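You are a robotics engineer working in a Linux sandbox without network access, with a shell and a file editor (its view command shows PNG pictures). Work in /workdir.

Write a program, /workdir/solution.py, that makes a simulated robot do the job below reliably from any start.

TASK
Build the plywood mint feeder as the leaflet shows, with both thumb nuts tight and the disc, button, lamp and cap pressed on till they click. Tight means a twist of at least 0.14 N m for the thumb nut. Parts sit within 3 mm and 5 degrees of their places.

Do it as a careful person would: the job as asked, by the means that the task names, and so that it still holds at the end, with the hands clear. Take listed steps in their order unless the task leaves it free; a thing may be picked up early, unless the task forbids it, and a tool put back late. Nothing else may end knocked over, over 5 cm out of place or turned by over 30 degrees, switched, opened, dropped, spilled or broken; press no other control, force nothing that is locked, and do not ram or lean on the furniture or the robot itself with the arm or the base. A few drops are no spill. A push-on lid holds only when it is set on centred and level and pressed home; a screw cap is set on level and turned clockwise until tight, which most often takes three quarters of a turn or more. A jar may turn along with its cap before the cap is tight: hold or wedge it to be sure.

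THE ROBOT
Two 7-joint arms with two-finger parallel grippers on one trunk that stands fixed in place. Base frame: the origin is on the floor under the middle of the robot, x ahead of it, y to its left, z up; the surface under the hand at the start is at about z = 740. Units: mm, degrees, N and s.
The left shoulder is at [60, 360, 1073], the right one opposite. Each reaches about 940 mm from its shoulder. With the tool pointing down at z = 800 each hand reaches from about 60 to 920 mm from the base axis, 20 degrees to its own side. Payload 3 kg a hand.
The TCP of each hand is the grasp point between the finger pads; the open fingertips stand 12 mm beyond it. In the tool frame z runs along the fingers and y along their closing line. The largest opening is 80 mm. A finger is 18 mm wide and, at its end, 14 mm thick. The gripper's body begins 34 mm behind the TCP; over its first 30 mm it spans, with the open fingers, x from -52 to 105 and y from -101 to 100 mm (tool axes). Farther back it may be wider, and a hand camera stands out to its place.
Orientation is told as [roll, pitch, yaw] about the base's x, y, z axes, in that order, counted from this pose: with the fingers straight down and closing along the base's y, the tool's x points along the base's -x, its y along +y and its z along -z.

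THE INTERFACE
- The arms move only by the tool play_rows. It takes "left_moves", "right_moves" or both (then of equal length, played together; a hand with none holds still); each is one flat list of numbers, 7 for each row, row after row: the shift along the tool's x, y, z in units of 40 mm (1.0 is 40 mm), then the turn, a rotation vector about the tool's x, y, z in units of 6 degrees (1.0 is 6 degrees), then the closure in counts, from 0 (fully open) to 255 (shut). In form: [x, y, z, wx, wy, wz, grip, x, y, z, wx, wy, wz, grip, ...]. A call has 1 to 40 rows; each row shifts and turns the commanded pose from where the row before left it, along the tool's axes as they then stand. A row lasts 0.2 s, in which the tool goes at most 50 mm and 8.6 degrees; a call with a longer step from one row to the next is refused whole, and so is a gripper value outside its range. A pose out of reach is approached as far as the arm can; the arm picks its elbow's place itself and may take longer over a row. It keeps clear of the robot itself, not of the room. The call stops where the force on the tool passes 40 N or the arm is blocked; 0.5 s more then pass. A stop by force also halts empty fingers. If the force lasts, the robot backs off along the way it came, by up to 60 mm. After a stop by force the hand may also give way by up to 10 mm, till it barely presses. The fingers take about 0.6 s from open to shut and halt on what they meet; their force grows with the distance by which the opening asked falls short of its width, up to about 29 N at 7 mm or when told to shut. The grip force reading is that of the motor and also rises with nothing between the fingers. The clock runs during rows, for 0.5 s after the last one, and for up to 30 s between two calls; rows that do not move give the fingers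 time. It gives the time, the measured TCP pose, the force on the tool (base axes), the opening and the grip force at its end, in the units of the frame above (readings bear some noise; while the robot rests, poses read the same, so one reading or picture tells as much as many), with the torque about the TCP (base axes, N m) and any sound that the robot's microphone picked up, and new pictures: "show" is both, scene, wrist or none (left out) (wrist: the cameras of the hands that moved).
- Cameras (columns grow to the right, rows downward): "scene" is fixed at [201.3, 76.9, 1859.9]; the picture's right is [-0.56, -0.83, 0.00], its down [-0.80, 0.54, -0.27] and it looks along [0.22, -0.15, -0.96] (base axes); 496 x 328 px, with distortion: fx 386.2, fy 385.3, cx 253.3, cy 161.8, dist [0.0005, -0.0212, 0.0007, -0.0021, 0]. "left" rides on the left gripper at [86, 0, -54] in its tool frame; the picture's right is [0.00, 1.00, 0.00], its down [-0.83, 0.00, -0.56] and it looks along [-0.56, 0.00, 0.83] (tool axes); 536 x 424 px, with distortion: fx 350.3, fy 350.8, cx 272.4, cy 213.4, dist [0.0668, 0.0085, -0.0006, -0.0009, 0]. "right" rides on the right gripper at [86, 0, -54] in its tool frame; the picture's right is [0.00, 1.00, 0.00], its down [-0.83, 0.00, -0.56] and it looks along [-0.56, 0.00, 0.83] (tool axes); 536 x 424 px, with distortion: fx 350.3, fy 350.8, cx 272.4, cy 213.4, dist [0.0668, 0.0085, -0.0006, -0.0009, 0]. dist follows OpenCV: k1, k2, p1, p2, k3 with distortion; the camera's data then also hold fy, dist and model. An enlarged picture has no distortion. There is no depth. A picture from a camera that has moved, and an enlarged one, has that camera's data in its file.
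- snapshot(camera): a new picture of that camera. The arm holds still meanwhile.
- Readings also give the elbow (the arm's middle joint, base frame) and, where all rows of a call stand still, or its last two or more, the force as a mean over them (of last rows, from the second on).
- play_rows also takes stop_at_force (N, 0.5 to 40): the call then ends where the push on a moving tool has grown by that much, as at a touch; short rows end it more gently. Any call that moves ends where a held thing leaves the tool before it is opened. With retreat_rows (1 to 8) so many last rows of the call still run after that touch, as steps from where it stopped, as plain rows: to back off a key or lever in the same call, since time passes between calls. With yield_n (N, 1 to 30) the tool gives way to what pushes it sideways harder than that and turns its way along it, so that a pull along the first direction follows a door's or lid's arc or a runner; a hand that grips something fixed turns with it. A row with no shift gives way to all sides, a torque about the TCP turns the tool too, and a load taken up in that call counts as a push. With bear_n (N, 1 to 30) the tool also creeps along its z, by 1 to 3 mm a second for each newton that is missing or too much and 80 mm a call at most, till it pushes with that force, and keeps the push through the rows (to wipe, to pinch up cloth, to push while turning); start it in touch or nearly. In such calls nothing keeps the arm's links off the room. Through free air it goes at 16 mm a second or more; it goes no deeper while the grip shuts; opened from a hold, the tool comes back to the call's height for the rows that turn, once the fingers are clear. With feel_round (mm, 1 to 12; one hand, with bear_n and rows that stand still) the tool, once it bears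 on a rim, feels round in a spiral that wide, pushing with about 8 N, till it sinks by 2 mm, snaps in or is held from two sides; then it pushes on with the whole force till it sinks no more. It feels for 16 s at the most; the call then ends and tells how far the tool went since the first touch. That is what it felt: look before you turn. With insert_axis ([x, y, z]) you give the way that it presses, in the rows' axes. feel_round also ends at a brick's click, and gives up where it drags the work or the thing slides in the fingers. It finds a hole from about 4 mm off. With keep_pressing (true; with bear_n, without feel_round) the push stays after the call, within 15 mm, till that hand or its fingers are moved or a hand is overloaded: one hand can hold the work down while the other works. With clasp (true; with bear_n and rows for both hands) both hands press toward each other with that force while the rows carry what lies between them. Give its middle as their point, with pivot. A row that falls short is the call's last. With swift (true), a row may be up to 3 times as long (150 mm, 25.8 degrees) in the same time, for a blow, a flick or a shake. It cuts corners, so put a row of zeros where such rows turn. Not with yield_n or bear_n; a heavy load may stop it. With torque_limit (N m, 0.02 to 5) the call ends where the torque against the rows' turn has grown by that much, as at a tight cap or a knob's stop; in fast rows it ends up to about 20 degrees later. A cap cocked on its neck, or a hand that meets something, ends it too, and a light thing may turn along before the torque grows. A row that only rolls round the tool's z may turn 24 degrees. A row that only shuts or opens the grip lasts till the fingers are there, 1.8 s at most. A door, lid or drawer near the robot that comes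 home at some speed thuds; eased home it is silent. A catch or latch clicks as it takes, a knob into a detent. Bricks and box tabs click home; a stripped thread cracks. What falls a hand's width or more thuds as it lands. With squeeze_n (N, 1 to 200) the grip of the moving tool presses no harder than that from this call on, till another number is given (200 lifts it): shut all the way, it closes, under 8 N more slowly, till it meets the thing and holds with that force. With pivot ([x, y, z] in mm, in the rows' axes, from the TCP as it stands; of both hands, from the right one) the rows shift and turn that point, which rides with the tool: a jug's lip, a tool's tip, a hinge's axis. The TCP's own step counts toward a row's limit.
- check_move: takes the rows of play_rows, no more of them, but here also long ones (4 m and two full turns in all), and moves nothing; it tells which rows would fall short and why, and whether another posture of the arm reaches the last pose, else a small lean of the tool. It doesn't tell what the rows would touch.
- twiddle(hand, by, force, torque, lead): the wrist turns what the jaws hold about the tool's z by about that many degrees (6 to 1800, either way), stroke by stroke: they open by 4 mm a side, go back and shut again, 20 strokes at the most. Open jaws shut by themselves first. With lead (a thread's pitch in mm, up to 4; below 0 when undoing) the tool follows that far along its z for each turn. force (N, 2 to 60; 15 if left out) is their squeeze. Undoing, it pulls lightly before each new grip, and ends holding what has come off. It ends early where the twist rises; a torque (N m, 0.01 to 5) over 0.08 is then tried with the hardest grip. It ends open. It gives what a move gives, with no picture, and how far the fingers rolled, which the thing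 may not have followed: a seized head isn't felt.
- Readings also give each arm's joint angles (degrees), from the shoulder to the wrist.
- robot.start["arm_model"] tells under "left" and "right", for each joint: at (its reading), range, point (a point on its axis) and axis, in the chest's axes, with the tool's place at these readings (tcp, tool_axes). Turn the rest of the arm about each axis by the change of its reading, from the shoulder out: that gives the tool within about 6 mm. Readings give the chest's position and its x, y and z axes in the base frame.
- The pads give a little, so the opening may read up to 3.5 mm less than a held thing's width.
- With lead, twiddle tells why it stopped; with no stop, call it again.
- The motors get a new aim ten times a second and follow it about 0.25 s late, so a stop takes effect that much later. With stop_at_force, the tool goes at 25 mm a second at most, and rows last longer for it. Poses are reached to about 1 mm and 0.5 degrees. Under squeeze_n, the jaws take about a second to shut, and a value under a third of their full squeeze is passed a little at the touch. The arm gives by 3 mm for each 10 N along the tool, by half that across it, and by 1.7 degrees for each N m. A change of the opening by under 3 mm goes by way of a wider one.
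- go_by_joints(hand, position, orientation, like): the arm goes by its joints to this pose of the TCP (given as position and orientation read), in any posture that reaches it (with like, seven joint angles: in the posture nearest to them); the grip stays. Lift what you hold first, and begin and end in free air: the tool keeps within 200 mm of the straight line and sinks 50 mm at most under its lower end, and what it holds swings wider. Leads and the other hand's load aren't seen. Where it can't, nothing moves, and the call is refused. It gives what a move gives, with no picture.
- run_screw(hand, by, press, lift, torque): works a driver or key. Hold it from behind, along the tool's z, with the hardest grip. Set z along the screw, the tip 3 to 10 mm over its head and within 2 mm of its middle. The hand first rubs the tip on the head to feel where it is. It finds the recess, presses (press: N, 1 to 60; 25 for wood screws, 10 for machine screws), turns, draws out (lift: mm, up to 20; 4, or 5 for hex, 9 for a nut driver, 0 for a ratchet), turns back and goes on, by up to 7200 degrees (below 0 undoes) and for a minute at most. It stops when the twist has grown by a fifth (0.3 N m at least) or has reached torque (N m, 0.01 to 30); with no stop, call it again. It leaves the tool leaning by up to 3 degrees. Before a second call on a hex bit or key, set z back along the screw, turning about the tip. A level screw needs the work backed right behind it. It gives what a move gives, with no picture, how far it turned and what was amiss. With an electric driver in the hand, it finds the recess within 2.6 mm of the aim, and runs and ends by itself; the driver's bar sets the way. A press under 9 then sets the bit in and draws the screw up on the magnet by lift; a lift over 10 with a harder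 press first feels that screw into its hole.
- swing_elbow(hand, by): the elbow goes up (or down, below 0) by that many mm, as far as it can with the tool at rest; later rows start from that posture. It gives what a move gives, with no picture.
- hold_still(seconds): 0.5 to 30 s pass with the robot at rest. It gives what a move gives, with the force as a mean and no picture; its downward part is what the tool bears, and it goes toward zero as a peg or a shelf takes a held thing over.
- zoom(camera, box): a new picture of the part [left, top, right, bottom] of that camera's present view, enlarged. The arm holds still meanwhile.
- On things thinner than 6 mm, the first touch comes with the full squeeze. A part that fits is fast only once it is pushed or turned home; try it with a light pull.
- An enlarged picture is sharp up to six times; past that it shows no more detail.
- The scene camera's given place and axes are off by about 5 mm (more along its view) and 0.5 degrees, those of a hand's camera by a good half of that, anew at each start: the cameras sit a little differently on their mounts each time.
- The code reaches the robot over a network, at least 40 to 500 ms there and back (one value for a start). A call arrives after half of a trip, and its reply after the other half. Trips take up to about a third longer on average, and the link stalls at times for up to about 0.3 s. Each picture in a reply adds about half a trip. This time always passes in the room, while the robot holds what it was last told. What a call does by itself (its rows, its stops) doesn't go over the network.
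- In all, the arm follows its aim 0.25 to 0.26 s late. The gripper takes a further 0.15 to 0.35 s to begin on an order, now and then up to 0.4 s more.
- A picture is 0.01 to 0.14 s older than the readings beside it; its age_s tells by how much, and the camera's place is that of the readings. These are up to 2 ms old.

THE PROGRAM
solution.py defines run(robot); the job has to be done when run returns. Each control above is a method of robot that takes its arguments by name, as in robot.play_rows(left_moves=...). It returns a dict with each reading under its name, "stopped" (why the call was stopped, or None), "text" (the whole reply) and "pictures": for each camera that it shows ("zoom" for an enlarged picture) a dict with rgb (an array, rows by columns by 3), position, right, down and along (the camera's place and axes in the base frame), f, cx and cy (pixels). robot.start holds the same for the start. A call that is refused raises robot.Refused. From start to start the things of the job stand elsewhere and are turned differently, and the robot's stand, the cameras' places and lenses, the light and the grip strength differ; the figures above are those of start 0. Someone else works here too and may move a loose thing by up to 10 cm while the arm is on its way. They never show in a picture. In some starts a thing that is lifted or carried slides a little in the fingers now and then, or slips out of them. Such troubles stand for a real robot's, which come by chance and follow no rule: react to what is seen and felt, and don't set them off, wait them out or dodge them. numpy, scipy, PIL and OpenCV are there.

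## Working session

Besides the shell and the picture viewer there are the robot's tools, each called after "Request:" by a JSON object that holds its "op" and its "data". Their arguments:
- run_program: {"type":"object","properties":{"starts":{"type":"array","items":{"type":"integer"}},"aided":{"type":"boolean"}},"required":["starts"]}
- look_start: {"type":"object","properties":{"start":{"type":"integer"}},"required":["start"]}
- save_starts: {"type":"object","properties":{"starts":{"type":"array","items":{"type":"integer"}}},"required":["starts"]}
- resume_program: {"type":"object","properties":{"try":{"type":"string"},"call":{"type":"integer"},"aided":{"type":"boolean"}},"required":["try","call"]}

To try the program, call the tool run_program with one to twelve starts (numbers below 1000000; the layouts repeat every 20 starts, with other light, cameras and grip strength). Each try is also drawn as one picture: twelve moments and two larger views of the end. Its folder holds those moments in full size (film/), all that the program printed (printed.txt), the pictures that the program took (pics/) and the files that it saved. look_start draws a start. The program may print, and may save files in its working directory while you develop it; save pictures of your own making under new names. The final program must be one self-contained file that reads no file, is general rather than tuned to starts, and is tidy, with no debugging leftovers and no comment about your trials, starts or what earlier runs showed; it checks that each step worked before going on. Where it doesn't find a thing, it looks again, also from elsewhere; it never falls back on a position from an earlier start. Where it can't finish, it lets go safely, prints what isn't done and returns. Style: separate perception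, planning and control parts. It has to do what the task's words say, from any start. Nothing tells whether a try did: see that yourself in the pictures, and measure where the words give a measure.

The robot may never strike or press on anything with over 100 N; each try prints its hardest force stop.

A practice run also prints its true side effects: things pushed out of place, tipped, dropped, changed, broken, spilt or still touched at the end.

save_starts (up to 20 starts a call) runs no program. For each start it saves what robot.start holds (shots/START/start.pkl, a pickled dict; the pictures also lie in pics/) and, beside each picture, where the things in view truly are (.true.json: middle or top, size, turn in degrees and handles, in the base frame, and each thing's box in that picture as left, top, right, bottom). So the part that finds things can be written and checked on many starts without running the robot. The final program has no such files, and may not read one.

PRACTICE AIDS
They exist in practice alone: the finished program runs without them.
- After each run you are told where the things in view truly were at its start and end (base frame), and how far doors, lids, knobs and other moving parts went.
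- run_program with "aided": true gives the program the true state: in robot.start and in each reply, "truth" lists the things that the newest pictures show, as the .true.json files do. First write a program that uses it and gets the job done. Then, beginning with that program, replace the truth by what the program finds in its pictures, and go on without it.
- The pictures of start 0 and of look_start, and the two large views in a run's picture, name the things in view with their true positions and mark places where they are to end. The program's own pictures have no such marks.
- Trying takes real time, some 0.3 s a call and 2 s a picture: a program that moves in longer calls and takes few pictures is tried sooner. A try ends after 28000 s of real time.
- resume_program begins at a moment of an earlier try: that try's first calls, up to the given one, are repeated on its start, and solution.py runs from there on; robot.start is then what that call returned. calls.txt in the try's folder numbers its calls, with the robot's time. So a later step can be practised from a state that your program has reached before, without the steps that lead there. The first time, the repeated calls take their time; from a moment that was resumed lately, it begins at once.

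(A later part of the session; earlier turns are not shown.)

```bash
cd /workdir && ls && wc -l src/*.py
```

```text
__pycache__
bak
cal.pkl
colours.pkl
core.py
core0.py
dbg.py
dev.py
e1.py
e2.py
e3.py
e4.py
e5.py
ed.py
exp0.py
ins.py
lg.py
lib0.py
meas.py
mk.py
mont.py
ms.py
o1.txt
o2.txt
p1.txt
pics
runs
shots
solution.py
src
start0
sv.py
t1.py
t10.py
t11.py
t12.py
t13.py
t14.py
t15.py
t16.py
t17.py
t18.py
t19.py
t2.py
t20.py
t21.py
t22.py
t23.py
t24.py
t3.py
t4.py
t5.py
t6.py
t7.py
t8.py
t9.py
v
vw.py
  191 src/a_geometry.py
  246 src/b_models.py
  249 src/c_perception.py
  275 src/d_search.py
  174 src/e_scene.py
  387 src/f_planning.py
  248 src/g_control.py
  298 src/h_task.py
 2068 total
```

```bash
cd /workdir && cat src/a_*.py src/b_*.py
```

```text
"""Builds the plywood mint feeder of the leaflet with a two-armed robot.

The file has five parts: geometry, models of the parts, perception, planning and control,
followed by the steps of the leaflet.  Units are mm, degrees and N.  A pose is a 4 x 4 matrix.
"""
import functools
import itertools

import cv2
import numpy as np
from scipy.optimize import least_squares
from scipy.spatial import ConvexHull, cKDTree
from scipy.spatial.transform import Rotation

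# ======================================================================================
# Geometry
# ======================================================================================

inv = np.linalg.inv
norm = np.linalg.norm
UP = np.array([0.0, 0.0, 1.0])


def pose(x=0.0, y=0.0, z=0.0, yaw=0.0, pitch=0.0, roll=0.0):
    T = np.eye(4)
    T[:3, :3] = Rotation.from_euler("xyz", [roll, pitch, yaw], degrees=True).as_matrix()
    T[:3, 3] = x, y, z
    return T


def frame(origin, axes):
    T = np.eye(4)
    T[:3, :3] = Rotation.from_matrix(axes).as_matrix()
    T[:3, 3] = origin
    return T


def twist(v):
    """The pose made of a shift and a rotation vector."""
    T = np.eye(4)
    T[:3, :3] = Rotation.from_rotvec(v[3:6], degrees=True).as_matrix()
    T[:3, 3] = v[:3]
    return T


def untwist(T):
    return np.r_[T[:3, 3], Rotation.from_matrix(T[:3, :3]).as_rotvec(degrees=True)]


def apply(T, points):
    return np.asarray(points) @ T[:3, :3].T + T[:3, 3]


def shifted(T, by):
    T = T.copy()
    T[:3, 3] += by
    return T


def unit(v):
    return v / np.maximum(norm(v, axis=-1, keepdims=True), 1e-9)


def wrap(angle, period=360.0):
    return (angle + period / 2) % period - period / 2


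def yaw_of(T):
    return np.degrees(np.arctan2(T[1, 0], T[0, 0]))


def tilt_of(T):
    return np.degrees(np.arccos(np.clip(T[2, 2], -1, 1)))


def circle(diameter, x=0.0, y=0.0):
    n = int(np.clip(9 * np.sqrt(diameter / 2), 12, 64))
    a = np.arange(n) * 2 * np.pi / n
    r = diameter / 2 * (1 + (np.pi / n) ** 2 / 3)
    return np.c_[x + r * np.cos(a), y + r * np.sin(a)]


def box(length, width, x=0.0, y=0.0, corner=0.0):
    points = []
    for k, (sx, sy) in enumerate([(1, 1), (-1, 1), (-1, -1), (1, -1)]):
        for a in np.radians(90 * k + (np.arange(5) * 22.5 if corner else np.zeros(1))):
            points.append([x + sx * (length / 2 - corner) + corner * np.cos(a),
                           y + sy * (width / 2 - corner) + corner * np.sin(a)])
    return np.array(points)


def mirrored(half):
    """The outline whose right half, from the bottom to the top, is given."""
    half = np.array(half, float)
    return np.vstack([half, half[::-1] * [-1, 1]])


class Solid:
    """A prism: an outline with holes, drawn out from low to high along z of its own frame."""

    def __init__(self, outline, low, high, face, side=None, holes=(), at=np.eye(4), exact=True):
        self.low, self.high, self.at, self.exact = low, high, at, exact
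        self.face, self.side = face, side or face
        self.loops = [outline] + [hole[::-1] for hole in holes]
        self.start = np.vstack(self.loops)
        run = np.vstack([np.roll(loop, -1, 0) - loop for loop in self.loops])
        self.length = norm(run, axis=1)
        self.along = unit(run)
        self.normal = self.along[:, ::-1] * [1, -1]
        first = np.cumsum([0] + [len(loop) for loop in self.loops])
        self.before = np.concatenate([np.roll(np.arange(a, b), 1) for a, b in zip(first, first[1:])])
        self.crease = (self.along * self.along[self.before]).sum(1) < 0.8
        self.bounds = np.array([[*outline.min(0), low], [*outline.max(0), high]])

    def cast(self, origin, rays, limit):
        """Which rays hit before their limit, how far away, on which normal, and whether on a side."""
        rays = np.where(abs(rays) < 1e-7, 1e-7, rays)
        a, b = (self.bounds[0] - origin) / rays, (self.bounds[1] - origin) / rays
        near, far = np.minimum(a, b), np.maximum(a, b)
        enter, leave = near.max(1), far.min(1)
        index = np.flatnonzero((enter < leave) & (leave > 0) & (enter < limit))
        flat = rays[index, :2].astype(np.float32)
        near, far = near[index, 2:], far[index, 2:]
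        slope = flat @ np.float32(self.normal.T)
        slope[slope == 0] = 1e-9
        offset = self.start - origin[:2]
        t = np.float32((offset * self.normal).sum(1)) / slope
        s = t * (flat @ np.float32(self.along.T)) - np.float32((offset * self.along).sum(1))
        crosses = (s >= 0) & (s < self.length)
        beyond = crosses & (t > near)
        on_face = (beyond.sum(1) % 2 == 1) & (near[:, 0] > 0)
        t = np.where(beyond & (slope < 0) & (t < far) & (t > 0), t, np.inf)
        wall = t.argmin(1)
        depth = np.where(on_face, near[:, 0], t.min(1))
        normal = np.c_[self.normal[wall] * ~on_face[:, None], -np.sign(rays[index, 2]) * on_face]
        hit = depth < limit[index]
        return index[hit], depth[hit], normal[hit], ~on_face[hit]

    def rim(self, step):
        """Evenly spaced points of the loops, and the wall on which each lies."""
        ends = np.cumsum(self.length)
        s = np.arange(step / 2, ends[-1], step) if ends[-1] > step else np.zeros(1)
        wall = np.searchsorted(ends, s)
        return self.start[wall] + self.along[wall] * (s - ends[wall] + self.length[wall])[:, None], wall

    def edges(self, eye, step):
        """Points and directions of the edges and outlines that face an eye."""
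        facing = ((eye[:2] - self.start) * self.normal).sum(1) > 0
        xy, wall = self.rim(step)
        points, directions = [], []
        for z, open_to_eye in ((self.low, eye[2] < self.low), (self.high, eye[2] > self.high)):
            keep = facing[wall] | open_to_eye
            points.append(np.c_[xy, np.full(len(xy), z)][keep])
            directions.append(np.c_[self.along[wall], np.zeros(len(xy))][keep])
        upright = self.start[(facing != facing[self.before]) | (facing & self.crease)]
        for z in np.arange(self.low + step / 2, self.high - step / 4, step):
            points.append(np.c_[upright, np.full(len(upright), z)])
            directions.append(np.tile(UP, (len(upright), 1)))
        return np.vstack(points), np.vstack(directions)

    def surface(self, step):
        """Points all over the surface, their normals, and whether they lie on a side."""
        low, high = self.bounds
        xs, ys, zs = (np.linspace(a, b, 2 * max(1, round((b - a) / step)) + 1)[1::2] for a, b in zip(low, high))
        grid = np.array(list(itertools.product(xs, ys)))
        above = np.r_[high[:2] + 1, high[2] + 1e5]
        grid = grid[self.cast(above, np.c_[grid, np.full(len(grid), high[2])] - above, np.full(len(grid), 1 + 1e-7))[0]]
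        xy, wall = self.rim(step)
        points = [np.c_[grid, np.full(len(grid), z)] for z in (self.low, self.high)]
        normals = [np.tile(sign * UP, (len(grid), 1)) for sign in (-1, 1)]
        points += [np.c_[xy, np.full(len(xy), z)] for z in zs]
        normals += [np.c_[self.normal[wall], np.zeros(len(xy))]] * len(zs)
        points = np.vstack(points)
        return points, np.vstack(normals), np.arange(len(points)) >= 2 * len(grid)

    def areas(self, side):
        """The share of the surface that each point of the surface stands for."""
        face = (self.start * self.normal).sum(1) @ self.length
        return np.where(side, self.length.sum() * (self.high - self.low) / max(side.sum(), 1), face / max((~side).sum(), 1))

    def holds(self, points):
        offset = points[:, None, :2] - self.start
        run = self.along * self.length[:, None]
        spans = (offset[..., 1] > 0) != (offset[..., 1] > run[:, 1])
        crossings = spans & (((offset * self.normal).sum(2) < 0) == (run[:, 1] > 0))
        return (crossings.sum(1) % 2 == 1) & (points[:, 2] > self.low) & (points[:, 2] < self.high)

    def cloud(self, step):
        """Points on the surface and on its rims."""
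        xy = np.vstack([self.rim(step / 2)[0], self.start[self.crease]])
        return np.vstack([self.surface(step)[0]] + [np.c_[xy, np.full(len(xy), z)] for z in (self.low, self.high)])


# ======================================================================================
# Models of the parts, of the fixtures and of the hand
# ======================================================================================

# Colours of level surfaces once a picture is balanced on the table, and the share that upright ones keep.
COLOURS = {
    "table": ((68, 86, 104), 0.5),
    "wood": ((153, 128, 88), 0.54),
    "cut": ((64, 50, 37), 0.65),
    "white": ((155, 150, 141), 0.6),
    "paper": ((148, 145, 136), 1.0),
    "clear": ((100, 108, 114), 0.82),
    "black": ((42, 43, 45), 0.5),
    "grey": ((72, 73, 75), 0.45),
    "rack": ((48, 47, 47), 0.58),
    "steel": ((143, 138, 128), 0.65),
    "brass": ((150, 122, 50), 0.5),
    "blue": ((47, 56, 97), 0.62),
    "circuit": ((38, 66, 45), 0.5),
    "red": ((133, 48, 41), 0.58),
    "green": ((48, 103, 56), 0.65),
    "orange": ((163, 93, 40), 0.55),
    "slate": ((36, 44, 52), 0.5),
    "shade": ((30, 34, 40), 0.8),
    "hand": ((25, 25, 25), 0.8),
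}
MATERIAL = {name: k for k, name in enumerate(COLOURS)}
ALONG_X = frame((0, 0, 0), [[0, 0, 1], [1, 0, 0], [0, 1, 0]])
ALONG_Y = frame((0, 0, 0), [[1, 0, 0], [0, 0, -1], [0, 1, 0]])
LEAN = 27
SLOTS = [(x, y) for x in (-1, 1) for y in (-1, 1)]
PINS = [(30 * x, 13.5 * y) for x, y in SLOTS]
STUDS = [(26, -57), (26, 57)]


def ring(outer, inner, low, high, material, x=0.0, y=0.0, exact=True):
    holes = [circle(inner, x, y)] if inner else []
    return Solid(circle(outer, x, y), low, high, material, holes=holes, exact=exact)


def block(length, width, low, high, material, x=0.0, y=0.0, exact=True):
    return Solid(box(length, width, x, y), low, high, material, exact=exact)


def plywood(outline, low, high, holes=(), at=np.eye(4)):
    return Solid(outline, low, high, "wood", "cut", holes, at)


def base_solids():
    slots = [box(6.4, 20.4, 50 * x, 36 * y) for x, y in SLOTS]
    return [plywood(box(210, 150, corner=6), 0, 7, slots),
            plywood(box(210, 150, corner=6), 7, 12, slots + [circle(53.1, -10, -36), box(27.6, 49.7, -78, 0)]),
            *[ring(6, 0, 12, 17, "brass", x, y + 34, False) for x, y in PINS],
            *[ring(2.6, 0, 17, 22, "brass", x, y + 34, False) for x, y in PINS]]


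def deck_solids():
    holes = [box(6.4, 16.4, 50 * x, 32 * y) for x, y in SLOTS]
    holes += [circle(15.4, -10, 0), circle(24.5, -10, -36), circle(16.6, 73, -22), circle(16.6, 73, 22)]
    return [plywood(box(180, 144, corner=6), 0, 6, holes),
            ring(26.8, 17.7, 6, 6.3, "red", 73, -22), ring(26.8, 17.7, 6, 6.3, "green", 73, 22),
            *[ring(4.7, 0, 6, 45.2, "steel", x, y) for x, y in STUDS]]


def wall_solids():
    half = [(26, 9), (26, 0), (46, 0), (46, 9), (67, 9), (67, 86), (65, 88), (59, 88), (57.3, 86), (57.3, 73),
            (50.8, 73), (50.8, 86), (49, 88), (17, 88), (15.3, 86), (15.3, 70)]
    return [plywood(mirrored(half), -3, 3, [circle(30, 0, 40.5)], ALONG_X),
            *[block(5, 15, 88, 94, "wood", 0, y, False) for y in (-32, 32)]]


def brace_solids():
    half = [(46.75, 0), (46.75, 15), (53.25, 15), (53.25, 0), (65, 0), (65, 30)]
    return [plywood(mirrored(half), -3, 3, at=ALONG_Y)]


def plate_solids():
    half = [(46.5, -21), (46.5, -15), (62, -15), (62, 15), (46.5, 15), (46.5, 21)]
    return [plywood(mirrored(half), 0, 6, [box(41, 21)])]


def board_solids():
    return [Solid(box(68, 46), 0, 1.6, "circuit", holes=[circle(3.2, x, y) for x, y in PINS]),
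            block(15.8, 11.8, 1.6, 12, "steel", -28, 0), block(33.9, 8.5, 1.6, 5.6, "black", 10.1, -7.2),
            *[block(45.8, 2.6, 1.6, 9.8, "black", 2.2, y) for y in (-21, 21)]]


def knob_solids(colour):
    return [ring(15.1, 0, 0, 18, "black"), ring(19.1, 0, 18, 21.5, "steel")] + {
        "red": [ring(16.2, 0, 21.5, 31.2, colour)],
        "green": [ring(16.2, 0, 21.5, 27.6, colour), ring(10, 0, 27.6, 32, colour, exact=False)]}[colour]


def riser_solids(spacing, length, height):
    return [block(spacing - 8, 12, 0, 4, "grey"),
            *[block(8, length, 0, height, "grey", sign * spacing / 2) for sign in (-1, 1)],
            *[ring(6, 0, 4, 4.5, "steel", sign * (spacing / 2 - 10), exact=False) for sign in (-1, 1)]]


SOLIDS = {
    "base": base_solids(),
    "deck": deck_solids(),
    "wall": wall_solids(),
    "brace": brace_solids(),
    "plate": plate_solids(),
    "board": board_solids(),
    "button": knob_solids("red"),
    "lamp": knob_solids("green"),
    "dish": [ring(51.8, 0, 0, 3.2, "white"), ring(51.8, 45.9, 3.2, 20.1, "white")],
    "battery": [Solid(box(26, 45, 0, 1.5), 0, 16.5, "slate"), block(26, 8.6, 16.5, 16.6, "white", 0, -16.7),
                block(20, 3, 5, 12.5, "steel", 0, -22.5, False)],
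    "servo": [block(39.4, 19.6, 0, 37.6, "blue"), block(53.9, 18.9, 27, 29.1, "blue"),
              ring(12.6, 0, 37.6, 42, "blue", -10), ring(5.6, 0, 42, 52.4, "brass", -10)],
    "disc": [plywood(circle(103.9), 0, 5, [circle(23.7, 36)]), ring(21.9, 0, 5, 16.9, "white")],
    "spacer": [ring(12.9, 5.8, 0, 25, "black")],
    "bridge": [plywood(box(40, 138, corner=3), 0, 6, [circle(28.7)] + [circle(5.7, 0, y) for _, y in STUDS])],
    "nut": [ring(12, 5.7, 0, 4, "brass", exact=False), ring(19.6, 5.7, 4, 14, "brass")],
    "tube": [ring(27.9, 25, 0, 85, "clear"), ring(34.9, 27.9, 24.4, 29.2, "white")],
    "cap": [ring(33.9, 28.5, 0, 8, "orange"), ring(33.9, 0, 8, 11.9, "orange")],
    "leaflet": [Solid(box(3, 420, 1.5), 0, 300, "paper", at=pose(z=1, pitch=LEAN)), block(190, 420, 0, 2, "paper", 95)],
    "wall rack": [Solid(box(84, 119, corner=3), 0, 12, "rack")],
    "brace rack": [Solid(box(145, 74, corner=4), 0, 12, "rack")],
    "board riser": riser_solids(36, 34, 10),
    "plate riser": riser_solids(70, 34, 16),
    "deck riser": riser_solids(70, 100, 22),
    "holder": [Solid(box(74, 124, corner=3), 0, 30, "grey",
                     holes=[box(21.5, 41.5, 0, 25), circle(17, -22, -35), circle(17, 22, -35)]),
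               block(70, 120, 0, 1, "shade", exact=False), block(74, 90, 0, 5, "grey", 0, -107),
               *[ring(5, 0, 5, 13, "grey", 22 * x, -110 + 21 * y, False) for x, y in SLOTS]],
}

FURNITURE = ("leaflet", "holder", "base", "board riser")
ROUND = ("dish", "button", "lamp", "spacer", "nut", "tube", "cap")
TWO_FOLD = ("wall", "brace", "plate", "bridge", "board riser")
# The heights of the racks and risers on which the kit holds some of its parts.
STANDS = {"wall": 3, "brace": 3, "board": 10, "plate": 16, "bridge": 16, "deck": 22}
# The riser under each flat part, and how it is turned against the part.
RISERS = {"board": ("board riser", 0), "plate": ("plate riser", 0), "bridge": ("plate riser", 90),
          "deck": ("deck riser", 0)}
# The ways in which a part can rest other than upright, as pitch and roll.
TUMBLED = {
    "dish": [(0, 180)],
    "battery": [(90, 0), (-90, 0)],
    "wall": [(90, 0)],
    "brace": [(0, 90)],
    "servo": [(0, 90), (0, -90)],
    "button": [(0, 85), (0, 180)],
    "lamp": [(0, 85)],
    "disc": [(0, 163)],
    "spacer": [(0, 90)],
    "nut": [(0, 90), (0, 180)],
    "tube": [(0, 94), (0, 180)],
    "cap": [(0, 90), (0, 180)],
}


# What stands on the table, from the large to the small, which is the order in which it is looked for.
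KIT = {"leaflet": 1, "base": 1, "deck": 1, "holder": 1, "wall": 2, "disc": 1, "bridge": 1, "plate": 1, "brace": 2,
       "board": 1, "dish": 1, "cap": 1, "servo": 1, "tube": 1, "battery": 1, "nut": 2, "button": 1, "lamp": 1,
       "spacer": 2}


class Step:
    """A step of the leaflet.

    The part has its seat on the base and is located by its mate.  It goes in by the depth called entry,
    is pushed with the given forces if it has to be, and ends at rest, with a click or screwed down.
    """

    def __init__(self, kind, seat, mate, entry, end="rest", pushes=(8, 12)):
        self.kind, self.seat, self.mate = kind, pose(*seat), mate
        self.entry, self.end, self.pushes = entry, end, pushes
        self.turns = range(0, 360, 30 if kind in ROUND else 180 if kind in TWO_FOLD else 360)


STEPS = [
    Step("dish", (-10, -36, 7), "base", 5),
    Step("battery", (-78, 0, 7), "base", 5),
    Step("board", (0, 34, 17), "base", 5),
    *[Step("wall", (x, 0, 3.5), "base", 9) for x in (50, -50)],
    *[Step("brace", (0, y, 61.5), "base", 30) for y in (54, -54)],
    Step("plate", (0, 0, 73.5), "base", 18),
    Step("servo", (0, 0, 53), "plate", 27),
    Step("deck", (0, 0, 91.7), "base", 6),
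    Step("button", (73, -22, 79.8), "deck", 18, "click", (6, 8)),
    Step("lamp", (73, 22, 79.8), "deck", 18, "click", (6, 8)),
    Step("disc", (-10, 0, 98.5), "servo", 8, "click", (8, 14, 20)),
    *[Step("spacer", (x, y, 97.7), "deck", 39) for x, y in STUDS],
    Step("bridge", (26, 0, 122.5), "deck", 14),
    *[Step("nut", (x, y, 128.5), "deck", 9, "screw", (8,)) for x, y in STUDS],
    Step("tube", (26, 0, 104), "bridge", 25, pushes=(6, 8)),
    Step("cap", (26, 0, 181), "tube", 10, "click", (8, 14, 20)),
]
# How far above its seat a nut rests on the start of its thread.
THREAD = 4.8


def rests(kind):
    return [pose(pitch=pitch, roll=roll) for pitch, roll in [(0, 0), *TUMBLED.get(kind, ())]]


class Thing:
    """A part or a fixture, and where it is believed to be."""

    clouds = {}

    def __init__(self, kind, T, solids=None):
        self.kind, self.T = kind, T
        self.solids = solids or SOLIDS[kind]
        self.radius = max(norm(abs(solid.bounds).max(0)) + norm(solid.at[:3, 3]) for solid in self.solids)

    @property
    def shape(self):
        """Points on the surface, in the thing's own frame."""
        if self.kind not in self.clouds:
            self.clouds[self.kind] = np.vstack([apply(solid.at, solid.cloud(4.0)) for solid in self.solids])
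        return self.clouds[self.kind]

    @property
    def cloud(self):
        return apply(self.T, self.shape)

    @property
    def middle(self):
        cloud = self.cloud
        return (cloud.min(0) + cloud.max(0)) / 2

    @property
    def bulk(self):
        """About the area that the thing shows from any side."""
        return np.prod(np.ptp(self.shape, axis=0)) ** (2 / 3)

    @property
    def upright(self):
        return tilt_of(self.T) < 20


def hand_model(tool, width):
    """The fingers, for what they hide from the hand's camera."""
    solids = []
    for sign in (-1, 1):
        solids.append(block(19, 15, -7, 12.5, "hand", 0, sign * (width / 2 + 7), False))
        solids.append(block(23, 28, -40, -5, "hand", 0, sign * (width / 2 + 13.5), False))
    return Thing("hand", tool, solids)
```

```bash
cd /workdir && cat src/c_*.py
```

```text
# ======================================================================================
# Perception: pictures, edge fitting and camera calibration
# ======================================================================================

DOWN = np.diag([-1.0, 1.0, -1.0, 1.0])
MOUNT = np.array([86.0, 0.0, -54.0])
ALBEDO = np.array([colour for colour, _ in COLOURS.values()], np.float32)
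UPRIGHT = np.array([share for _, share in COLOURS.values()])


def shaded(material, level):
    """The colours of surfaces whose normals point upward by so much."""
    return ALBEDO[material] * (UPRIGHT[material] + (1 - UPRIGHT[material]) * np.clip(level, 0, 1))[:, None]


def tool_pose(reply, side):
    roll, pitch, yaw = reply[side + "_orientation"]
    return pose(*reply[side + "_position"], yaw, pitch, roll) @ DOWN


def picture_pose(picture):
    return frame(picture["position"], np.c_[picture["right"], picture["down"], picture["along"]])


class Camera:
    """A hand camera: its mount as told, and what calibration adds to it."""

    def __init__(self, start, side):
        self.lens = start["pictures"][side]
        tool = tool_pose(start, side)
        seen = inv(tool) @ picture_pose(self.lens)
        self.mount = frame(MOUNT, seen[:3, :3])
        self.offset = tool[:3, :3] @ (seen[:3, 3] - self.mount[:3, 3])
        self.error = np.zeros(6)
        self.gain = np.ones(3)


class View:
    """A picture without distortion, together with the hand that took it."""

    def __init__(self, picture, camera, width):
        self.camera, self.width = camera, width
        self.focus = np.array([picture["f"], picture.get("fy", picture["f"])])
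        self.centre = np.array([picture["cx"], picture["cy"]])
        self.raw = np.float32(picture["rgb"])
        self.size = np.array(self.raw.shape[1::-1])
        if "dist" in picture:
            dist, corner = np.array(picture["dist"]), norm(self.size / 2 / self.focus)
            given = np.vstack([np.c_[np.diag(self.focus), self.centre], UP])
            self.focus = self.focus * max(1, 1 + 0.8 * dist[0] * corner ** 2 + 0.8 * dist[1] * corner ** 4)
            wanted = np.vstack([np.c_[np.diag(self.focus), self.centre], UP])
            maps = cv2.initUndistortRectifyMap(given, dist, None, wanted, tuple(self.size), cv2.CV_32FC1)
            self.raw = cv2.remap(self.raw, *maps, cv2.INTER_CUBIC, borderMode=cv2.BORDER_REPLICATE)
        self.smooth = cv2.GaussianBlur(self.raw, (0, 0), 0.8)
        self.told = shifted(picture_pose(picture), -camera.offset)
        self.tool = self.told @ inv(camera.mount)

    @property
    def T(self):
        return self.told @ twist(self.camera.error)

    def project(self, points):
        local = apply(inv(self.T), points)
        return local[..., :2] / np.maximum(local[..., 2:], 1e-3) * self.focus + self.centre

    def rays(self, pixels):
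        """Rays of unit depth."""
        return np.c_[(pixels - self.centre) / self.focus, np.ones(len(pixels))] @ self.T[:3, :3].T

    def inside(self, pixels, margin=0.0):
        return ((pixels >= margin) & (pixels <= self.size - 1 - margin)).all(-1)

    def colours(self, pixels):
        pixels = np.float32(pixels)
        return self.camera.gain * cv2.remap(self.smooth, pixels[..., 0], pixels[..., 1], cv2.INTER_LINEAR,
                                            borderMode=cv2.BORDER_REPLICATE)

    def render(self, pixels, things):
        """Depth, material, colour and index of the thing that the models show at these pixels."""
        eye, rays = self.T[:3, 3], self.rays(pixels)
        depth = np.full(len(rays), 1e4)
        material = np.zeros(len(rays), int)
        level = np.ones(len(rays))
        owner = np.full(len(rays), -1)
        directions = unit(rays)
        for k, thing in enumerate([*things, hand_model(self.tool, self.width)]):
            to = thing.T[:3, 3] - eye
            near = np.flatnonzero(to @ to - (directions @ to) ** 2 < thing.radius ** 2)
            for solid in thing.solids if len(near) else ():
                T = thing.T @ solid.at
                index, far, normal, side = solid.cast(apply(inv(T), eye), rays[near] @ T[:3, :3], depth[near])
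                index = near[index]
                depth[index], owner[index], level[index] = far, k, normal @ T[2, :3]
                material[index] = np.where(side, MATERIAL[solid.side], MATERIAL[solid.face])
        return depth, material, shaded(material, level), owner


class Edges:
    """The edges that a thing should show in a view, and how the picture responds across each."""

    STEP = 0.5

    def __init__(self, view, thing, others, reach):
        self.view = view
        eye = view.T[:3, 3]
        scale = view.focus[0] / norm(thing.T[:3, 3] - eye)
        points, directions = [], []
        for solid in thing.solids:
            if solid.exact:
                step = max(4 / scale, thing.radius / 60)
                p, d = solid.edges(apply(inv(thing.T @ solid.at), eye), step)
                points.append(apply(solid.at, p))
                directions.append(d @ solid.at[:3, :3].T)
        points, directions = np.vstack(points), np.vstack(directions)
        world = apply(thing.T, points)
        pixels = view.project(world)
        along = view.project(apply(thing.T, points + 0.1 * directions)) - pixels
        keep = view.inside(pixels, 4) & (norm(along, axis=1) > 0.015 * scale)
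        points, world, pixels, across = points[keep], world[keep], pixels[keep], unit(along[keep])[:, ::-1] * [1, -1]
        depth = apply(inv(view.T), world)[:, 2]
        sides = np.vstack([pixels + k * across for k in (-1.3, 1.3, -0.2, 0.2)])
        far, material, colour, _ = (a.reshape(4, len(pixels), *a.shape[1:])
                                    for a in view.render(sides, [thing, *others]))
        weights, contrast = self.telling_colour(colour[0], colour[1])
        keep = ((far[2:].max(0) > depth - 0.7) & (far[2:].min(0) < depth + 0.7 + 2 / scale)
                & (material != MATERIAL["hand"]).all(0) & (contrast > 1.6))
        self.points, self.pixels, self.across = points[keep], pixels[keep], across[keep]
        self.materials = material[:2, keep].T
        self.weight = np.minimum(contrast[keep] / 6, 1)
        self.scale = view.focus[0] / depth[keep]
        self.half = int(min(reach * scale + 3, 120) / self.STEP)
        self.response = self.respond(weights[keep]) if keep.any() else np.zeros((0, 2 * self.half + 1))

    @staticmethod
    def telling_colour(first, second):
        """The mix of channels that tells two colours apart whatever the shade, and how well it does."""
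        spread = 16 * np.eye(3) + sum(0.04 * c[:, :, None] * c[:, None] + 0.001 * (c ** 2)[:, :, None] * np.eye(3)
                                      for c in (first, second))
        weights = np.linalg.solve(spread, (second - first)[..., None])[..., 0]
        contrast = (weights * (second - first)).sum(1)
        return weights / np.maximum(contrast, 1e-6)[:, None], np.sqrt(contrast)

    def respond(self, weights):
        s = np.arange(-self.half - 2, self.half + 3) * self.STEP
        line = self.pixels[:, None] + self.across[:, None] * s[:, None]
        profile = (self.view.colours(line) * weights[:, None]).sum(2)
        return (profile[:, 4:] - profile[:, :-4]) * self.view.inside(line[:, 2:-2], 1)

    def offsets(self, T):
        """How far across each edge the model moves if the thing is at T, in pixels."""
        return ((self.view.project(apply(T, self.points)) - self.pixels) * self.across).sum(1)

    def support(self, offsets, blur):
        """How well the picture shows edges at each row of offsets."""
        peaks = np.float32(np.clip(self.response / 0.3, 0, 1.5) ** 0.7)
        width = blur * np.median(self.scale) / self.STEP
        if width > 0.7:
            peaks = cv2.dilate(peaks, np.ones((1, 2 * int(width / 2) + 1)))
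            peaks = cv2.GaussianBlur(peaks, (2 * int(2 * width) + 1, 1), width / 1.5)
        column = np.clip(np.rint(offsets / self.STEP).astype(int) + self.half, 0, 2 * self.half)
        return peaks[np.arange(len(peaks)), column] @ self.weight

    def nearest(self, offsets, window):
        """The offsets of the edges found within a window round those given, and how clear each is, from 0 to 1."""
        s = (np.arange(2 * self.half + 1) - self.half) * self.STEP
        r = self.response
        peak = np.zeros(r.shape, bool)
        peak[:, 1:-1] = (r[:, 1:-1] >= r[:, :-2]) & (r[:, 1:-1] > r[:, 2:]) & (r[:, 1:-1] > 0.09)
        away = (s - offsets[:, None]) / window[:, None]
        merit = np.where(peak & (abs(away) < 1), r * (1 - 0.6 * away ** 2), 0)
        row, k = np.arange(len(r)), np.clip(merit.argmax(1), 1, len(s) - 2)
        a, b, c = r[row, k - 1], r[row, k], r[row, k + 1]
        between = np.clip(0.5 * (a - c) / np.minimum(a - 2 * b + c, -1e-6), -1, 1)
        return s[k] + self.STEP * between, np.minimum(b / 0.22, 1) * (merit.max(1) > 0)


def fit(thing, views, others, spread, about=None):
    """Moves a thing to where its edges are seen and returns the share of them that were found.

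    The spread tells how far it may be off in the six directions of the frame called about.
    """
    spread = np.maximum(np.array(spread, float), 1e-3)
    about = frame(thing.T[:3, 3], np.eye(3)) if about is None else about
    local = inv(about) @ thing.T
    lever = np.r_[1, 1, 1, np.radians([thing.radius + norm(local[:3, 3])] * 3)]
    chance = np.random.default_rng(0)
    x, quality = np.zeros(6), 0.0
    doubt = min(2.5 * norm(spread * lever), 30.0)

    def placed(v):
        return about @ twist(v) @ local

    for reach in [r for r in (doubt, doubt / 2, doubt / 5) if r > 1.2] + [1.2, 0.6]:
        thing.T = placed(x)
        sets = [e for e in (Edges(view, thing, others, reach) for view in views) if len(e.points) > 4]
        if not sets:
            return 0.0
        slopes = [np.stack([e.offsets(placed(x + 0.01 * d)) * 100 for d in np.eye(6)], 1) for e in sets]
        step = np.zeros(6)
        for share in (1, 0.4, 0.15) if reach > 0.6 else ():
            tries = step + chance.normal(size=(700, 6)) * spread * share * min(1.2, 2 * reach / doubt)
            tries[0] = step
            merit = sum(e.support(tries @ J.T, reach * share / 8) for e, J in zip(sets, slopes))
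            merit = merit / sum(e.weight.sum() for e in sets) - 0.006 * (((x + tries) / spread) ** 2).sum(1)
            step = tries[merit.argmax()]
        for window in (0.6, 0.4, 0.3):
            A, b = np.diag(spread ** -2), -x / spread ** 2
            found = 0.0
            for e, J in zip(sets, slopes):
                limit = np.maximum(window * e.scale, 1.5 + window)
                seen, clear = e.nearest(J @ step, limit)
                noise = np.maximum(0.05 * e.scale, 0.35)
                w = e.weight * clear / (noise ** 2 + (seen - J @ step) ** 2) * min(0.3, 60 / len(J))
                A, b = A + J.T @ (J * w[:, None]), b + J.T @ (seen * w)
                found += e.weight @ (clear * (abs(seen - J @ step) < np.maximum(0.3 * e.scale, 1.0)))
            step = np.linalg.solve(A, b)
        x = x + step
        quality = found / sum(e.weight.sum() for e in sets)
    thing.T = placed(x)
    return quality


def calibrate(sightings, world):
    """Finds the cameras' errors together with the poses of level things that they saw from several sides."""
    cameras = list({view.camera: 0 for _, view in sightings})
    things = list({thing: 0 for thing, _ in sightings})
    poses = [thing.T for thing in things]
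    x = np.r_[np.ravel([camera.error for camera in cameras]), np.zeros(4 * len(things))]
    prior = np.r_[np.tile([4, 4, 8, 0.4, 0.4, 0.4], len(cameras)), np.tile([20, 20, 10, 20], len(things))]

    def misfit(v):
        for k, camera in enumerate(cameras):
            camera.error = v[6 * k:6 * k + 6]
        for thing, T, (dx, dy, dz, turn) in zip(things, poses, v[6 * len(cameras):].reshape(-1, 4)):
            thing.T = shifted(T, (dx, dy, dz)) @ pose(yaw=turn)
        return np.concatenate([((e.offsets(thing.T) - seen) * e.weight * clear)[clear > 0]
                               for thing, e, seen, clear in matches] + [v / prior])

    for alone in (True, False):
        matches = []
        for thing, view in sightings:
            copy, others = Thing(thing.kind, thing.T), [other for other in world if other is not thing]
            if not alone or fit(copy, [view], others, (3, 3, 4, 0.3, 0.3, 1)) > 0.4:
                e = Edges(view, copy, others, 0.6)
                matches.append((thing, e, *e.nearest(np.zeros(len(e.points)), np.maximum(0.4 * e.scale, 1.5))))
        x = least_squares(misfit, x, loss="soft_l1", f_scale=0.3, x_scale=prior).x
    return np.median(abs(misfit(x)))
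```

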